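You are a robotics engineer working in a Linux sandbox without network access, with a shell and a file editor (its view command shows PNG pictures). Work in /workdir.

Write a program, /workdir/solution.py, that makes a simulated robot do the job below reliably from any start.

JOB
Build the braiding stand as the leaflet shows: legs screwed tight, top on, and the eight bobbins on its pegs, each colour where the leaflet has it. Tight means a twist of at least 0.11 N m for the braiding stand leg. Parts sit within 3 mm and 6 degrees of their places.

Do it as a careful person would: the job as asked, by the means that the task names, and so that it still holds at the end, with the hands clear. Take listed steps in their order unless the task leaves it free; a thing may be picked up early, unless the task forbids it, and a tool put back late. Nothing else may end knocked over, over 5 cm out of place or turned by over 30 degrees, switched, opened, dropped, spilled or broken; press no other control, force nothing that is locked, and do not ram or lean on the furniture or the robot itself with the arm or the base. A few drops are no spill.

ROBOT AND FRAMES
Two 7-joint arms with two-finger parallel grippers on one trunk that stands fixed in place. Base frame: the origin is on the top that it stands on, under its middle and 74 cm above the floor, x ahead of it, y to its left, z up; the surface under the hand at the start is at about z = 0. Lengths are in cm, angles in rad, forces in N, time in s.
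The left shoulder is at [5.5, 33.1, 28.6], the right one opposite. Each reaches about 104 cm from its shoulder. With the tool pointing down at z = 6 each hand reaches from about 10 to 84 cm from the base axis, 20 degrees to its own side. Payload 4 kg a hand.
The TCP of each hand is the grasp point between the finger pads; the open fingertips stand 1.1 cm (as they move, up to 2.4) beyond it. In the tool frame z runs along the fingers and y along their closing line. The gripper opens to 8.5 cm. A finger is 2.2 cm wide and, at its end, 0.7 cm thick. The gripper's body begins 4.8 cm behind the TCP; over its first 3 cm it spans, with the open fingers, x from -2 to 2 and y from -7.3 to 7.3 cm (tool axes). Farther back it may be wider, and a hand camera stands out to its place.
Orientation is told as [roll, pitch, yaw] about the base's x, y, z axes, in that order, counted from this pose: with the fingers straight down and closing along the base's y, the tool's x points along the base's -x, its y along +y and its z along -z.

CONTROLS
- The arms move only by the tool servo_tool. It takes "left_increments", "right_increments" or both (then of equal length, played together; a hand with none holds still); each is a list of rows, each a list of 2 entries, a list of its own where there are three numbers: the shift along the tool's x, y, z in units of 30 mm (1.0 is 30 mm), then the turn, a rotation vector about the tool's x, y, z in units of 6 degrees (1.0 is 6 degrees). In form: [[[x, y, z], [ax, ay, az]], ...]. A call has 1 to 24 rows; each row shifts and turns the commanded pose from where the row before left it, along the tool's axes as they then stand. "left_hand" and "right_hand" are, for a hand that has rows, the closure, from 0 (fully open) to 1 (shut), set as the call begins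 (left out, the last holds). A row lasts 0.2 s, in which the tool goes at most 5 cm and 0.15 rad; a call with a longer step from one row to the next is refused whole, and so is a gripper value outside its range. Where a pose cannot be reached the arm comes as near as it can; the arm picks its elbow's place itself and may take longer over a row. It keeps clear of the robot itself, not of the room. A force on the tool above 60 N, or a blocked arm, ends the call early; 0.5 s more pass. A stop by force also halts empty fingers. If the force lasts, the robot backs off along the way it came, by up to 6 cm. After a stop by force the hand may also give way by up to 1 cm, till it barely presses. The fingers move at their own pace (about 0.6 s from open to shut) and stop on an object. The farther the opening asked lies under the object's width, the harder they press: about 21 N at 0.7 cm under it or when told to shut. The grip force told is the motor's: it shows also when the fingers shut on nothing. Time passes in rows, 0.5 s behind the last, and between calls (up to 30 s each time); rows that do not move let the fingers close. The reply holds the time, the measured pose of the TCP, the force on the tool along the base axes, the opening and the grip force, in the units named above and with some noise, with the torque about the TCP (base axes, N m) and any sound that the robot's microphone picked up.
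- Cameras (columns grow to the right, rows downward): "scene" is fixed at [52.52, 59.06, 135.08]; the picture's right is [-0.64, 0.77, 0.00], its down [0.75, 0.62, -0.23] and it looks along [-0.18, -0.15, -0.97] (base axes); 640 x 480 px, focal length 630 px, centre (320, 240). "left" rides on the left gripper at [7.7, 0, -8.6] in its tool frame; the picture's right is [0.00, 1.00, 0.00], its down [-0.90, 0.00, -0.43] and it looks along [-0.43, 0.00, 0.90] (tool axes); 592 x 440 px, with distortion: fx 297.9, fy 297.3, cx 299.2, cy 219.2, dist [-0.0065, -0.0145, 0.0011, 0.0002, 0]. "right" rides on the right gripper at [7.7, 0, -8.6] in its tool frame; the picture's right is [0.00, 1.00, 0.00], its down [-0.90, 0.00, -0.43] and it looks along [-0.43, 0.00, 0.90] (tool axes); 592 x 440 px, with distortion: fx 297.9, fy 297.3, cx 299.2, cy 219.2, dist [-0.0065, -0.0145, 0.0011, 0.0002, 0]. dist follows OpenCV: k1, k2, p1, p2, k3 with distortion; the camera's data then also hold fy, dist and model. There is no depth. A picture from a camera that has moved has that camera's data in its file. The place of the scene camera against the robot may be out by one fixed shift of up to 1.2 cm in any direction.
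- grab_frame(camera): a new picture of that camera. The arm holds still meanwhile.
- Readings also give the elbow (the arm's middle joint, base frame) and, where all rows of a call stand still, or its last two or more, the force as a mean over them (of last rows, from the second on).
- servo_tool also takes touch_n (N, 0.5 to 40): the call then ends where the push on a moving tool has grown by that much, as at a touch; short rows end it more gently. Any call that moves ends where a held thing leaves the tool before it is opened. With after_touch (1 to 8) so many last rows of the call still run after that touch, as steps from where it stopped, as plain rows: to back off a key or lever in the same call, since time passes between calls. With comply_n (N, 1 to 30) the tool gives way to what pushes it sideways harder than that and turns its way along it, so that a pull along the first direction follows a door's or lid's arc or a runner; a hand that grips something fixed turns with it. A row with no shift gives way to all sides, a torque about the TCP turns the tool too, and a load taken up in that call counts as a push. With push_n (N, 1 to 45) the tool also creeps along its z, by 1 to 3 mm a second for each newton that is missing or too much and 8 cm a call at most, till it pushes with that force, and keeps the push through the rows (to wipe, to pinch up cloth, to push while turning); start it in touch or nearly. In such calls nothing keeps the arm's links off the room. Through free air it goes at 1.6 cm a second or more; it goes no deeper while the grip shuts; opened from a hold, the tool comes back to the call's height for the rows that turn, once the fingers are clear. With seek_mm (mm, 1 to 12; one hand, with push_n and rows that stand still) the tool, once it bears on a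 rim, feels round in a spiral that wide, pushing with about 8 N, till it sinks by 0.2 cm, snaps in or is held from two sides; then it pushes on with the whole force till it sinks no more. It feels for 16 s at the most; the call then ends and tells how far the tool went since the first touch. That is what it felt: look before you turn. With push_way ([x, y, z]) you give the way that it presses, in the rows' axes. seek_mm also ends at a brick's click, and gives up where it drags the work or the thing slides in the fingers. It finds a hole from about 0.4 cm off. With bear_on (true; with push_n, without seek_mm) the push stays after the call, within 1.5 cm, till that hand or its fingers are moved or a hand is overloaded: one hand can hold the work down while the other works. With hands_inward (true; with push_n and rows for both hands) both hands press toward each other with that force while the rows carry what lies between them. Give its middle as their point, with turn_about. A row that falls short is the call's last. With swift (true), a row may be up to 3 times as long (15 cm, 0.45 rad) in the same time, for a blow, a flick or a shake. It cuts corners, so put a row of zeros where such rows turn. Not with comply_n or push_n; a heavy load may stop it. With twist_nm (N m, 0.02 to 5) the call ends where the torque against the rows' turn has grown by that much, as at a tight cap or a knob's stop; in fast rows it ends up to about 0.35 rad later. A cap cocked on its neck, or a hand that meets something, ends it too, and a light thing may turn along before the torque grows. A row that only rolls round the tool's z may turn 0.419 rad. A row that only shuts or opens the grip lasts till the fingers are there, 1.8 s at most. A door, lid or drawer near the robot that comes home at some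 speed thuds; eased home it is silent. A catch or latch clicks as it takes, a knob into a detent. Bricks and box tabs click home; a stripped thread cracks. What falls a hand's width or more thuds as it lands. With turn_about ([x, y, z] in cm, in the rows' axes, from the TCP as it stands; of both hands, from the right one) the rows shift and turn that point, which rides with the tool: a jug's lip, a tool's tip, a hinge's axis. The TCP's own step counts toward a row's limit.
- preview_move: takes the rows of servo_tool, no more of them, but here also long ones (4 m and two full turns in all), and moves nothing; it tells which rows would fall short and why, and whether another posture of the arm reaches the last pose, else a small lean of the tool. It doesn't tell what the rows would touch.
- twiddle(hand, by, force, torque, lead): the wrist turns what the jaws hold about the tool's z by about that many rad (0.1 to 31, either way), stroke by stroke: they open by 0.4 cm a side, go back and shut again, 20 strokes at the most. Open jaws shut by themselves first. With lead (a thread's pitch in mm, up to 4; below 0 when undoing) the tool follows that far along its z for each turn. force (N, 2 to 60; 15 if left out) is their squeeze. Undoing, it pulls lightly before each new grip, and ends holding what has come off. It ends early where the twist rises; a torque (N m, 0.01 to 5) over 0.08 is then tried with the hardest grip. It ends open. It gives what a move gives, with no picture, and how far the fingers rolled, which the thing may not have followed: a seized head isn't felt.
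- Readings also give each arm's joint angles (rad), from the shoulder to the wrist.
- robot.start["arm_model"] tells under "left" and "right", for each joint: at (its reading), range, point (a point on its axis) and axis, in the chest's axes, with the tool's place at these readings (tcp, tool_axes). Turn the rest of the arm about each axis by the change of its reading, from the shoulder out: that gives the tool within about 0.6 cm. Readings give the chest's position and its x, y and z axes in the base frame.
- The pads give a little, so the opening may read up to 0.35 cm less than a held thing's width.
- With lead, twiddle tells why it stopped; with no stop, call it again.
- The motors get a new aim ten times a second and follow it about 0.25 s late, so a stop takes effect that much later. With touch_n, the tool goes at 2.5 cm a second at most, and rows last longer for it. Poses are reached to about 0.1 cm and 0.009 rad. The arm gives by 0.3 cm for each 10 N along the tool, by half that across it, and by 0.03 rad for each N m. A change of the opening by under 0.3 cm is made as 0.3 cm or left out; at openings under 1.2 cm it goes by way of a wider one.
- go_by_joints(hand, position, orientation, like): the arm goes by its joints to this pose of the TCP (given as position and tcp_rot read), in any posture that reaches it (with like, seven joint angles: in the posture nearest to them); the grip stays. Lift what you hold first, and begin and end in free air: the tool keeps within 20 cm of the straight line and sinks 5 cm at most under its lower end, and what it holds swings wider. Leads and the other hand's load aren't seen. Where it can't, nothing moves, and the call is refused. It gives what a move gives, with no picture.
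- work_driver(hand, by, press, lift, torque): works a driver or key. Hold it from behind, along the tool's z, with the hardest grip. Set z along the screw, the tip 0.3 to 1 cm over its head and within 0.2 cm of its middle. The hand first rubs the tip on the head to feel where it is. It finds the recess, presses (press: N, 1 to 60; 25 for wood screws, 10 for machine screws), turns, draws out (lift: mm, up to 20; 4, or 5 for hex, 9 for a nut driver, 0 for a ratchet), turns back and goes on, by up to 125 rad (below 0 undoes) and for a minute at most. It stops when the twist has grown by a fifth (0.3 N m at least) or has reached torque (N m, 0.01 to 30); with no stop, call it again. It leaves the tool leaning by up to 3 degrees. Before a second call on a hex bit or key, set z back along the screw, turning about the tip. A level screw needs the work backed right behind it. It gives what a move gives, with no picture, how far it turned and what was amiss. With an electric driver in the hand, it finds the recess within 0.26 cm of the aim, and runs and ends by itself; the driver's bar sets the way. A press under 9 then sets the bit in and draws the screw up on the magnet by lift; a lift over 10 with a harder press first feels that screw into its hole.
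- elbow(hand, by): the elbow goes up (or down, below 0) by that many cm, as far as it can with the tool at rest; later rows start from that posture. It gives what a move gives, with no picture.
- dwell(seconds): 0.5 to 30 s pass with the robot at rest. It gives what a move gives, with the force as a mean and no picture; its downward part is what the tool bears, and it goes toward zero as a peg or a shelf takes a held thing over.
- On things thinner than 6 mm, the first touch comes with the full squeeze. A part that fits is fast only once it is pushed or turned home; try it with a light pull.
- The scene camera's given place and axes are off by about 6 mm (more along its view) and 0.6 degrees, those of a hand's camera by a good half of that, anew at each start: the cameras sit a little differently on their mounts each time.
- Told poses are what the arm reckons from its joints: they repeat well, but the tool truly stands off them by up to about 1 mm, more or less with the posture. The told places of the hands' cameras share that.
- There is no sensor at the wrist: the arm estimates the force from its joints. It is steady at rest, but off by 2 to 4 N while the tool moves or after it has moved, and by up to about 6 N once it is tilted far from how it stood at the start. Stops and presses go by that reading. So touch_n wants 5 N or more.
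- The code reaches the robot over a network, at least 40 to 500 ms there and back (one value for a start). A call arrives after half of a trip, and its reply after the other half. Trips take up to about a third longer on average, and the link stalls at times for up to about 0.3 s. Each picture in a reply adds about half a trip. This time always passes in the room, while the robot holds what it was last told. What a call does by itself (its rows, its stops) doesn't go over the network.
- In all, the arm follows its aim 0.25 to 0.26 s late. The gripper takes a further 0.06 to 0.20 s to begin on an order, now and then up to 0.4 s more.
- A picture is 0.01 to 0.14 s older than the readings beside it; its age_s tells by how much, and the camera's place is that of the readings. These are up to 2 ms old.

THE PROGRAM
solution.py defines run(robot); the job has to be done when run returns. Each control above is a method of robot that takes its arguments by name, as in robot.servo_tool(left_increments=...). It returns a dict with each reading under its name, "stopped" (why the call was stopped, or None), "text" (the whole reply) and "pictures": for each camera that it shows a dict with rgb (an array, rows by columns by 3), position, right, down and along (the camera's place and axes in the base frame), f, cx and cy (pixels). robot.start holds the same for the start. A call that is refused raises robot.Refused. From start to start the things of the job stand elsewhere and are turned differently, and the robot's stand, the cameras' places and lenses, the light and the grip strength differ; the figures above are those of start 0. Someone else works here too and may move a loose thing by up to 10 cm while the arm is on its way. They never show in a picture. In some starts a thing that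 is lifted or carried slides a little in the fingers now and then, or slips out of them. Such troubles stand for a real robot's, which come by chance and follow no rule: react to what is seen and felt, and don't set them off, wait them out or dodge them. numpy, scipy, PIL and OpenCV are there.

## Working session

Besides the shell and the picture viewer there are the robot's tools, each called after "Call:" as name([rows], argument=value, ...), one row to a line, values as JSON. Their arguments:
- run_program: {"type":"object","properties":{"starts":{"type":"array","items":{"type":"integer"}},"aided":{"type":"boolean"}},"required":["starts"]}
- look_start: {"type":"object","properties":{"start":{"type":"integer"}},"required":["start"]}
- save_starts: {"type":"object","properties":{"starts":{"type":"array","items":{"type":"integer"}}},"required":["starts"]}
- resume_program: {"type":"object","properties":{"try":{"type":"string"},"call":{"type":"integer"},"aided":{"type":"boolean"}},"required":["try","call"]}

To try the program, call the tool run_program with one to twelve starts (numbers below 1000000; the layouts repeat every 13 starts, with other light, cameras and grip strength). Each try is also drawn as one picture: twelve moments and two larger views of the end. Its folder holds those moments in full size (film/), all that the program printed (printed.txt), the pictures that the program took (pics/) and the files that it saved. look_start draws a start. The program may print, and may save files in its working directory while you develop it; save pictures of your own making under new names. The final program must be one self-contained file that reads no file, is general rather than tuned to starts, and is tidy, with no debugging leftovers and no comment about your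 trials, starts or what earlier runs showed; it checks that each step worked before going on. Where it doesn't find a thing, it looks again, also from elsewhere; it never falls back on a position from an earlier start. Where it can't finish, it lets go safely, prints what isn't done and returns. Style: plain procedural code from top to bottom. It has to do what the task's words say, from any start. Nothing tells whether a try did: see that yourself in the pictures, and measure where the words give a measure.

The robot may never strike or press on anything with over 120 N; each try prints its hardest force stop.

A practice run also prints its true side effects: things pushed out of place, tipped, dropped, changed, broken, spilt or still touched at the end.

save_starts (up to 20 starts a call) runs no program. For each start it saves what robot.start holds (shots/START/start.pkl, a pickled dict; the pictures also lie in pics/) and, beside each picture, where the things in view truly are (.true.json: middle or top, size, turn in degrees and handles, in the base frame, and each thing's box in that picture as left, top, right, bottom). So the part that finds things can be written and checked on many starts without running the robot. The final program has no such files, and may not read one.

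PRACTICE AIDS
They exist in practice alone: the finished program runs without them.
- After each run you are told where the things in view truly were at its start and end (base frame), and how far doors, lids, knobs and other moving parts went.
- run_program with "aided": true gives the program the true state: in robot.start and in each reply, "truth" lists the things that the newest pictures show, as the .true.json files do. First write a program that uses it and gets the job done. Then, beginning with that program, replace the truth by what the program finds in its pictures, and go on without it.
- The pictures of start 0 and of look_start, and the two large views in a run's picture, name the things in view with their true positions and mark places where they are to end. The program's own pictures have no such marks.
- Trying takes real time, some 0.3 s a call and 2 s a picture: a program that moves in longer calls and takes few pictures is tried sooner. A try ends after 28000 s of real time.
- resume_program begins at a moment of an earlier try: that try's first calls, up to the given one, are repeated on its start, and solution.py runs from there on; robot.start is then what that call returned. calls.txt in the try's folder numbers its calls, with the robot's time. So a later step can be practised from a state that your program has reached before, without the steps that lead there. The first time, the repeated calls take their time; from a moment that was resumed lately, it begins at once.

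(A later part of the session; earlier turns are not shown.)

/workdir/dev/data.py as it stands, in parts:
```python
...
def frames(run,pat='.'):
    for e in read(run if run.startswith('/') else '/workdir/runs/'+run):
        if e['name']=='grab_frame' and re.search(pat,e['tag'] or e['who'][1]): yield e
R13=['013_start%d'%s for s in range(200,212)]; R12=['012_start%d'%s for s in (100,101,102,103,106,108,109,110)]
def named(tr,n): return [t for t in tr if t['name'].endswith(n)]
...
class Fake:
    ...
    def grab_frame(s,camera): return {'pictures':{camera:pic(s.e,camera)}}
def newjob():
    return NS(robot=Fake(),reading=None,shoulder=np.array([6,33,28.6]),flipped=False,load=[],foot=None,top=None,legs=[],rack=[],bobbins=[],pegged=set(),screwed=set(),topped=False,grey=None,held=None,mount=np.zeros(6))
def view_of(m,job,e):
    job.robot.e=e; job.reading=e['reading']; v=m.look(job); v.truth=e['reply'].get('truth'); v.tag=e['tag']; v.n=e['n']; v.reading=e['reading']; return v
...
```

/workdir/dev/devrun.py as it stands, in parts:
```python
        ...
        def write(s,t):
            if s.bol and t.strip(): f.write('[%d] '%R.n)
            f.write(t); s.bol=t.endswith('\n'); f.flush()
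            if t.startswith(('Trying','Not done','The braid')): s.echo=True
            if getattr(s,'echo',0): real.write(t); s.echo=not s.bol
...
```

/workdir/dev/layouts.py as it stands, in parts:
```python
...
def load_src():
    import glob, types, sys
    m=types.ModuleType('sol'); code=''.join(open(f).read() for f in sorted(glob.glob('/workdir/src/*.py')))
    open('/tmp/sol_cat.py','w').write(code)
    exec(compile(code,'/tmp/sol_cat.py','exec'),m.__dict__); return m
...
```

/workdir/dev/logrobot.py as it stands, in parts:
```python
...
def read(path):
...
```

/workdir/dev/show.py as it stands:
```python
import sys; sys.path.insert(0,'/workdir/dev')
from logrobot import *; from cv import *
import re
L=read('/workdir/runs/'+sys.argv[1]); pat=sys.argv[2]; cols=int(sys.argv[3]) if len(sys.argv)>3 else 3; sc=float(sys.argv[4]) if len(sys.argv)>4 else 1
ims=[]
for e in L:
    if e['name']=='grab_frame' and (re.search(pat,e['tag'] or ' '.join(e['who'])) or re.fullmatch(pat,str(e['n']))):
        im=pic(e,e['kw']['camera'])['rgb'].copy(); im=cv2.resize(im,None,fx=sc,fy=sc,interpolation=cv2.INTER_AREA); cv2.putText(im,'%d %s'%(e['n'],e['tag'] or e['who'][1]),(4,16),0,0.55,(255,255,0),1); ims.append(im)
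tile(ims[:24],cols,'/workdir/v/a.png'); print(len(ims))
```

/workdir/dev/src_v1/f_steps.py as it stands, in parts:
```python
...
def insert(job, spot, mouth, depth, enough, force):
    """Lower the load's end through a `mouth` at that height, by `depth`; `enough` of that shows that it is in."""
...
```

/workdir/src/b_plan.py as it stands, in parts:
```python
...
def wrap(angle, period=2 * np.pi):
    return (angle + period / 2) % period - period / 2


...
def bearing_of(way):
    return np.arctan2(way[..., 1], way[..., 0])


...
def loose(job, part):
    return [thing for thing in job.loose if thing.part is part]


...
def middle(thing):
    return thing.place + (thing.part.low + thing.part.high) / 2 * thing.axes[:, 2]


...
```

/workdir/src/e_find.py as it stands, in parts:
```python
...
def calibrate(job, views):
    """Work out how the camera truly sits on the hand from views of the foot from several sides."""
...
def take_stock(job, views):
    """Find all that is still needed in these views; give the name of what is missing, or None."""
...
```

```bash
cd /workdir && cat dev/t_survey.py | head -40; python - <<'E'
import sys; sys.path.insert(0,'dev')
from data import *
es=list(frames('019_start502','after'))
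print(len(es)); 
for t in es[-1]['reply']['truth']: print(t)
print([ (e['n'],e['who'][:3]) for e in frames('019_start502','first')])
E
```

```text
from data import *
import io,contextlib
m=load_src()
PLAN=['red','blue','blue','yellow','yellow','green','green','red']
def surveyed(r,quiet=True):
    job=newjob(); job.plan=PLAN; view_of(m,job,next(frames(r,'survey1'))); V=[view_of(m,job,e) for e in frames(r,'survey')]; C=[view_of(m,job,e) for e in frames(r,'calib')]
    T=[time.time()]; sh=m.foot_shape(job)
    p=m.find_disc(job,V[1:2],sh,0,0.); T.append(time.time())
    f=m.fit(job,V[1:2]+C,sh,np.array([*p[:2],0]),yawed(m,p[2]),(1,1,0,0,0,.1),m.obstacles(job),reaches=(14,10,6,4,3,2,2),calibrate=True)
    for v in V: m.aim(v,job.mount)
    job.foot=np.array([*f.place[:2],np.arctan2(f.axes[1,0],f.axes[0,0])]); T.append(time.time()); print('cal',round(f.found,2))
    job.top=m.find_disc(job,V,m.TOP,2.8,0.); T.append(time.time()); m.find_legs(job,V); job.rack=list(job.legs); T.append(time.time()); m.find_bobbins(job,V); T.append(time.time())
    return job,V,np.diff(T)
if __name__=='__main__':
  for r in (sys.argv[1:] or R12+R13):
    o=io.StringIO()
    with contextlib.redirect_stdout(o): job,V,T=surveyed(r)
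    tr=[t for v in V for t in v.truth]
    err=lambda n,p: min(np.linalg.norm(np.array(t['centre'][:2])-p[:2]) for t in named(tr,n))
    yaw=lambda n,p: np.degrees(m.wrap(np.radians(named(tr,n)[0]['yaw'])-p[2],np.pi/2))
    L=o.getvalue().split('\n'); g=lambda k,i:[float(l.split()[i]) for l in L if l.startswith(k)]
    print(r[4:],'foot %.2f %.1f top %.2f %.1f'%(err('foot',job.foot),yaw('foot',job.foot),err('top',job.top),yaw('top',job.top)),'legs',len(job.legs),'%.2f'%max(err('leg',l) for l in job.legs),'bob',len(job.bobbins),'%.2f'%max(err('bobbin',b.at) for b in job.bobbins),T.round(1),'q',g('disc',1),g('leg',2),min(g('bobbin',1)),len(g('bobbin',1)))
    if sys.argv[1:]: print(o.getvalue())
    for e in frames(r,'leaflet'): print('    ',m.read_plan(view_of(m,job,e))==PLAN)
9
{'name': 'braiding stand foot', 'centre': [24.5, 38.0, 2.3], 'size': [23.6, 23.6, 4.6], 'yaw': 90.0, 'tilt': 0, 'foot_top_z': [0.0, 4.6]}
{'name': 'braiding stand top', 'centre': [29.4, 23.1, 3.3], 'size': [15.6, 15.6, 1.6], 'yaw': 109.0, 'tilt': 19, 'foot_top_z': [-0.3, 6.9]}
{'name': 'braiding bobbin', 'centre': [53.2, 37.9, -72.3], 'size': [3.6, 3.6, 3.4], 'yaw': 72.0, 'tilt': 180, 'foot_top_z': [-74.0, -70.6]}
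{'name': 'braiding bobbin', 'centre': [28.9, 56.3, 2.1], 'size': [3.6, 3.6, 3.4], 'yaw': 122.0, 'tilt': 0, 'foot_top_z': [0.4, 3.8]}
{'name': 'braiding bobbin', 'centre': [23.3, 63.7, 2.1], 'size': [3.6, 3.6, 3.4], 'yaw': 162.0, 'tilt': 0, 'foot_top_z': [0.4, 3.8]}
{'name': 'braiding bobbin', 'centre': [9.3, 59.0, 2.1], 'size': [3.6, 3.6, 3.4], 'yaw': -158.0, 'tilt': 0, 'foot_top_z': [0.4, 3.8]}
{'name': 'braiding bobbin', 'centre': [29.8, 62.8, 2.1], 'size': [3.6, 3.6, 3.4], 'yaw': -118.0, 'tilt': 0, 'foot_top_z': [0.4, 3.8]}
{'name': 'braiding bobbin', 'centre': [111.4, 32.8, -72.3], 'size': [3.6, 3.6, 3.4], 'yaw': 35.0, 'tilt': 180, 'foot_top_z': [-74.0, -70.6]}
{'name': 'braiding bobbin', 'centre': [22.4, 57.2, 2.1], 'size': [3.6, 3.6, 3.4], 'yaw': 2.0, 'tilt': 0, 'foot_top_z': [0.4, 3.8]}
{'name': 'braiding stand leg', 'centre': [17.9, 22.9, 1.1], 'size': [2.2, 2.2, 20.7], 'yaw': 35.0, 'tilt': 90, 'foot_top_z': [-0.3, 2.5]}
{'name': 'braiding stand leg', 'centre': [7.3, 14.0, 11.1], 'size': [2.2, 2.2, 20.7], 'yaw': 88.0, 'tilt': 0, 'foot_top_z': [0.8, 21.5]}
{'name': 'braiding stand leg', 'centre': [13.9, 20.3, 11.1], 'size': [2.2, 2.2, 20.7], 'yaw': 89.0, 'tilt': 0, 'foot_top_z': [0.8, 21.5]}
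{'name': 'braiding stand leg', 'centre': [7.4, 20.4, 11.1], 'size': [2.2, 2.2, 20.7], 'yaw': 88.0, 'tilt': 0, 'foot_top_z': [0.8, 21.5]}
{'name': 'stand leg rack', 'centre': [10.6, 17.1, 2.2], 'size': [12.0, 12.0, 4.4], 'yaw': 88.0, 'tilt': 0, 'foot_top_z': [0.0, 4.4]}
{'name': 'swift arm', 'centre': [38.5, -30.5, 1.0], 'size': [36.0, 2.8, 2.0], 'yaw': 87.0, 'tilt': 180, 'foot_top_z': [0.0, 2.0]}
{'name': 'swift knob', 'centre': [23.0, -25.5, 1.0], 'size': [3.2, 3.2, 2.0], 'yaw': 90.0, 'tilt': 0, 'foot_top_z': [0.0, 2.0]}
[(5, ['look', 'survey', 'get_bearings']), (7, ['look', 'survey', 'get_bearings']), (9, ['look', 'survey', 'get_bearings']), (11, ['look', 'survey', 'get_bearings']), (13, ['look', 'get_bearings', 'gen']), (15, ['look', 'get_bearings', 'gen']), (17, ['look', 'get_bearings', 'gen'])]
```

```bash
cd /workdir && python - <<'E'
s=open('dev/data.py').read()
a=s.index('def newjob'); b=s.index('def view_of')
s=s[:a]+'''PLAN=['red','blue','blue','yellow','yellow','green','green','red']
def newjob():
    return NS(robot=Fake(),reading=None,shoulder=np.array([6,33,28.6]),flipped=False,foot=None,loose=[],rack=[],tray=[],built=set(),tight=set(),grey=None,held=None,mount=np.zeros(6),plan=None)
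'''+s[b:]
open('dev/data.py','w').write(s)
E
cat > dev/t_stock.py <<'E'
from data import *
import io,contextlib
m=load_src()
NAMES={'leg':'stand leg','bobbin':'braiding bobbin','top':'stand top'}
def report(job,V,extra=()):
    tr={}
    for t in [t for v in V for t in v.truth]+list(extra): tr[(t['name'],tuple(t['centre']))]=t
    tr=list(tr.values()); out=[]
    f=named(tr,'stand foot')[0]; out.append('foot %.2f %.1f'%(np.linalg.norm(np.array(f['centre'][:2])-job.foot.place[:2]),np.degrees(m.wrap(np.radians(f['yaw'])-m.bearing_of(job.foot.axes[:,0]),np.pi/2))))
    for part in (m.TOP,m.LEG,m.BOBBIN):
        ts=[t for t in named(tr,NAMES[part.name]) if t['centre'][2]>-5]; used=set(); errs=[]
        for th in m.loose(job,part):
            d=[np.linalg.norm(np.array(t['centre'])-m.middle(th)) for t in ts]; k=int(np.argmin(d)); tilt=np.degrees(np.arccos(np.clip(th.axes[2,2],-1,1)))
            dt=abs(tilt-ts[k]['tilt']); 
            if part is m.BOBBIN or part is m.TOP: dt=min(dt,abs(180-tilt-ts[k]['tilt']))
            if d[k]<1.5: used.add(k)
            if d[k]>0.35 or dt>3 or ts[k]['tilt'] not in(0,180): out.append('%s[%s d=%.2f tilt %.0f/%.0f q=%.2f]'%('BAD ' if d[k]>0.5 or dt>5 else '',part.name,d[k],tilt,ts[k]['tilt'],th.found))
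            else: errs.append((d[k],th.found))
        if errs: out.append('%s x%d %.2f q>=%.2f'%(part.name,len(errs),max(e[0] for e in errs),min(e[1] for e in errs)))
        for k,t in enumerate(ts):
            if k not in used: out.append('MISSED %s %s tilt %s'%(part.name,t['centre'],t['tilt']))
    return ' | '.join(out)
def first(r):
    job=newjob()
    if r.startswith('019'): es=list(frames(r,'first')); S=[e for e in es if e['who'][1]=='survey']; C=[e for e in es if e['who'][1]!='survey']
    elif r.startswith(('012','013')): view_of(m,job,next(frames(r,'survey1'))); S=list(frames(r,'^survey$')); C=list(frames(r,'calib'))
    else: S=list(frames(r,'^survey$'))[:4]; C=list(frames(r,'get_bearings'))
    V=[view_of(m,job,e) for e in S]; t=time.time(); miss=m.take_stock(job,V); t=time.time()-t
    rep='%s %s t=%.1f %s'%(r,miss,t,report(job,V))
    m.calibrate(job,V+[view_of(m,job,e) for e in C]); job.plan=PLAN
    return job,rep
if __name__=='__main__':
    mode=sys.argv[1]; verbose=len(sys.argv)==3
    runs=sys.argv[2:] or ['019_start%d'%s for s in range(500,512)]
    if runs==['old']: runs=R13+['014_start%d'%s for s in range(300,312)]; verbose=False
    for r in runs:
        with contextlib.redirect_stdout(sys.stdout if verbose else io.StringIO()):
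            try:
                job,rep=first(r)
                if mode=='after':
                    es=list(frames(r,'after')); V=[view_of(m,job,e) for e in es[:-1]]; t=time.time(); miss=m.take_stock(job,V)
                    rep='%s %s t=%.1f %s'%(r,miss,time.time()-t,report(job,V,es[-1]['reply']['truth']))
            except Exception as e:
                import traceback; rep=r+' '+traceback.format_exc()[-700:]
        print(rep,flush=True)
E
cd dev && OMP_NUM_THREADS=1 python t_stock.py first 019_start500
```

```text
019_start500 Traceback (most recent call last):
  File "/workdir/dev/t_stock.py", line 39, in <module>
    job,rep=first(r)
            ~~~~~^^^
  File "/workdir/dev/t_stock.py", line 28, in first
    V=[view_of(m,job,e) for e in S]; t=time.time(); miss=m.take_stock(job,V); t=time.time()-t
                                                         ~~~~~~~~~~~~^^^^^^^
  File "/tmp/sol_cat.py", line 924, in take_stock
    foot = find_disc(job, some, foot_shape(job), 0, 0.0 if job.foot is None else job.foot[2])
           ^^^^^^^^^
NameError: name 'find_disc' is not defined
```

```bash
cd /workdir && grep -n "def rate_stances" -A22 dev/src_v1/b_plan.py; grep -n "def fit_foot" -A22 dev/src_v1/e_find.py; grep -n "def fit_disc" -A16 dev/src_v1/e_find.py;  grep -n "def fit_bobbin" -A16 dev/src_v1/e_find.py; grep -n "def fit_leg" -A10 dev/src_v1/e_find.py; grep -n "def in_front" -A6 dev/src_v1/*.py; python dev/show.py 014_start300 read_leaflet 1 2
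```

```text
187:def rate_stances(job, point, tilts, offset, opening, lift, posts, flipped):
188-    """Stances that put `offset` on `point`, from all sides, each with the room it has there and `lift` higher."""
189-    stances = np.array([stance_at(point, azimuth, tilt, offset) for tilt in tilts for azimuth in np.radians(np.arange(0, 360, 4))])
190-    slack = np.min([joints_for(job, raised(stances, by), flipped)[1] for by in (0, lift)], axis=0)
191-    stances, slack = stances[slack > 0], slack[slack > 0]
192-    if not len(stances):
193-        return stances, slack
194-    room = np.min([clearance(raised(stances, by), hand_balls(opening), posts) for by in (0, lift / 2, lift)], axis=0)
195-    return stances, np.minimum(room, 0.3 + 5 * slack)
196-
197-
198-def gate(job, flipped):
199-    """A stance high in front of the arm, where the wrist is nearly straight and can be flipped."""
200-    return stance_at(job.shoulder + [29, 3, 25], 0.1, -1.38 if flipped else -0.52, (0, 0, -WRIST))
201-
202-
145:def fit_foot(job, view, turns=0.07):
146-    """Measure the foot anew, near where it was; tell whether it is there."""
147-    posts = list(in_front(job, job.foot, FOOT_R))
148-    if job.held:
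149-        x, y, z = load_pose(job)[0]
150-        posts += list(job.held.part.shape + [x, y, 0.1, z, z])
151-    pose = fit_disc(job, [view], foot_shape(job), job.foot, posts, turns)
152-    if pose is not None:
153-        job.foot = pose
154-    return pose is not None
155-
156-
157-def calibrate(job, views):
158-    """Work out how the camera truly sits on the hand from views of the foot from several sides."""
159-    foot = fit(job, views, foot_shape(job), np.array([*job.foot[:2], 0]), turn(job.foot[2] * UP), (1, 1, 0, 0, 0, 0.1),
160-               in_front(job, job.foot, FOOT_R), (14, 10, 6, 4, 3, 2, 2), with_mount=True)
161-    print("calibrate", round(foot.found, 2), job.mount.round(3))  # dev
162-    job.foot = np.array([*foot.place[:2], np.arctan2(foot.axes[1, 0], foot.axes[0, 0])])
163-    if foot.found < 0.45:
164-        raise Trouble("the views of the foot do not agree")
165-
166-
167-def read_plan(view):
50:def fit_disc(job, views, shape, pose, posts, turns, height=0.0, reach=10):
51-    """A level disc's pose (x, y, yaw) near the given one, or None."""
52-    place, doubt = np.array([*pose[:2], height]), 0.0 if job.mount.any() else 1.0
53-    rim = fit(job, views, shape[:1], place, np.eye(3), (1, 1, doubt, 0, 0, 0), [*posts, *moved(shape[1:], pose, height)], (reach, reach / 2))
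54-    options = turn((pose[2] + np.arange(-turns, turns + 0.01, 0.035))[:, None] * UP)
55-    scores = match(views, shape[1:], np.tile(rim.place, (len(options), 1)), options, posts, 1.5)
56-    disc = fit(job, views, shape, rim.place, options[scores.argmax()], (0.5, 0.5, doubt, 0, 0, 0.05), posts, (5, 3, 2))
57-    print("disc", round(disc.found, 2), round(disc.sight))  # dev
58-    if disc.found > 0.42 and disc.sight > 60:
59-        return np.array([*disc.place[:2], np.arctan2(disc.axes[1, 0], disc.axes[0, 0])])
60-    return None
61-
62-
63-def moved(shape, pose, height):
64-    return np.column_stack([pose[:2] + shape[:, :2] @ turn(pose[2] * UP)[:2, :2].T, shape[:, 2], shape[:, 3:] + height])
65-
66-
79:def fit_bobbin(job, views, colour, centre, radius, floor, posts):
80-    """The middle of the underside of an upright bobbin near `centre`, or None."""
81-    places = patch(np.array([*centre[:2], floor]), radius, 0.15)
82-    label = places[:, None] + heading(np.arange(8) * np.pi / 4) + BOBBIN_H * UP
83-    scores = match(views, BOBBIN.shape, places, np.eye(3), posts, 1.2) + 0.3 * share(views, colour, label, posts)[0].mean(1)
84-    bobbin = fit(job, views, BOBBIN.shape, places[scores.argmax()], np.eye(3), (0.3, 0.3, 0.2, 0, 0, 0), posts, (4, 2, 2))
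85-    shown, sight = share(views, colour, label[scores.argmax()] - places[scores.argmax()] + bobbin.place, posts)
86-    print("bobbin", round(bobbin.found, 2), round(bobbin.sight), round(shown @ sight / (sight.sum() + 1e-6), 2), bobbin.place.round(2))  # dev
87-    return bobbin.place if bobbin.found > 0.38 and shown @ sight > 0.8 * max(sight.sum(), 4) else None
88-
89-
90-def find_bobbins(job, views):
91-    job.bobbins = []
92-    posts = obstacles(job)
93-    for colour in INKS:
94-        wanted = 2 - sum(job.plan[peg] == colour for peg in job.pegged)
95-        score = band(share(views, colour, TABLE + 2.8 * UP, posts)[0], 0, 1.8)
104:def fit_leg(job, views, centre, radius, posts, height=RACK_SHOULDER):
105-    """The best fit of an upright leg near `centre`."""
106-    places = patch(np.array([*centre[:2], height]), radius, 0.12)
107-    start = places[match(views, LEG.shape, places, np.eye(3), posts, 1.2).argmax()]
108-    return fit(job, views, LEG.shape, start, np.eye(3), (0.3, 0.3, 0, 0.01, 0.01, 0), posts, (4, 3, 2))
109-
110-
111-def find_legs(job, views):
112-    """The places of the legs that still stand in the rack."""
113-    job.legs = []
114-    posts = obstacles(job)
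dev/src_v1/e_find.py:13:def in_front(job, without, radius):
dev/src_v1/e_find.py-14-    """The posts that may hide a thing, leaving out those of the thing itself."""
dev/src_v1/e_find.py-15-    posts = obstacles(job)
dev/src_v1/e_find.py-16-    return posts[np.linalg.norm(posts[:, :2] - without[:2], axis=1) > radius]
dev/src_v1/e_find.py-17-
dev/src_v1/e_find.py-18-
dev/src_v1/e_find.py-19-def share(views, colour, points, posts):
1
```

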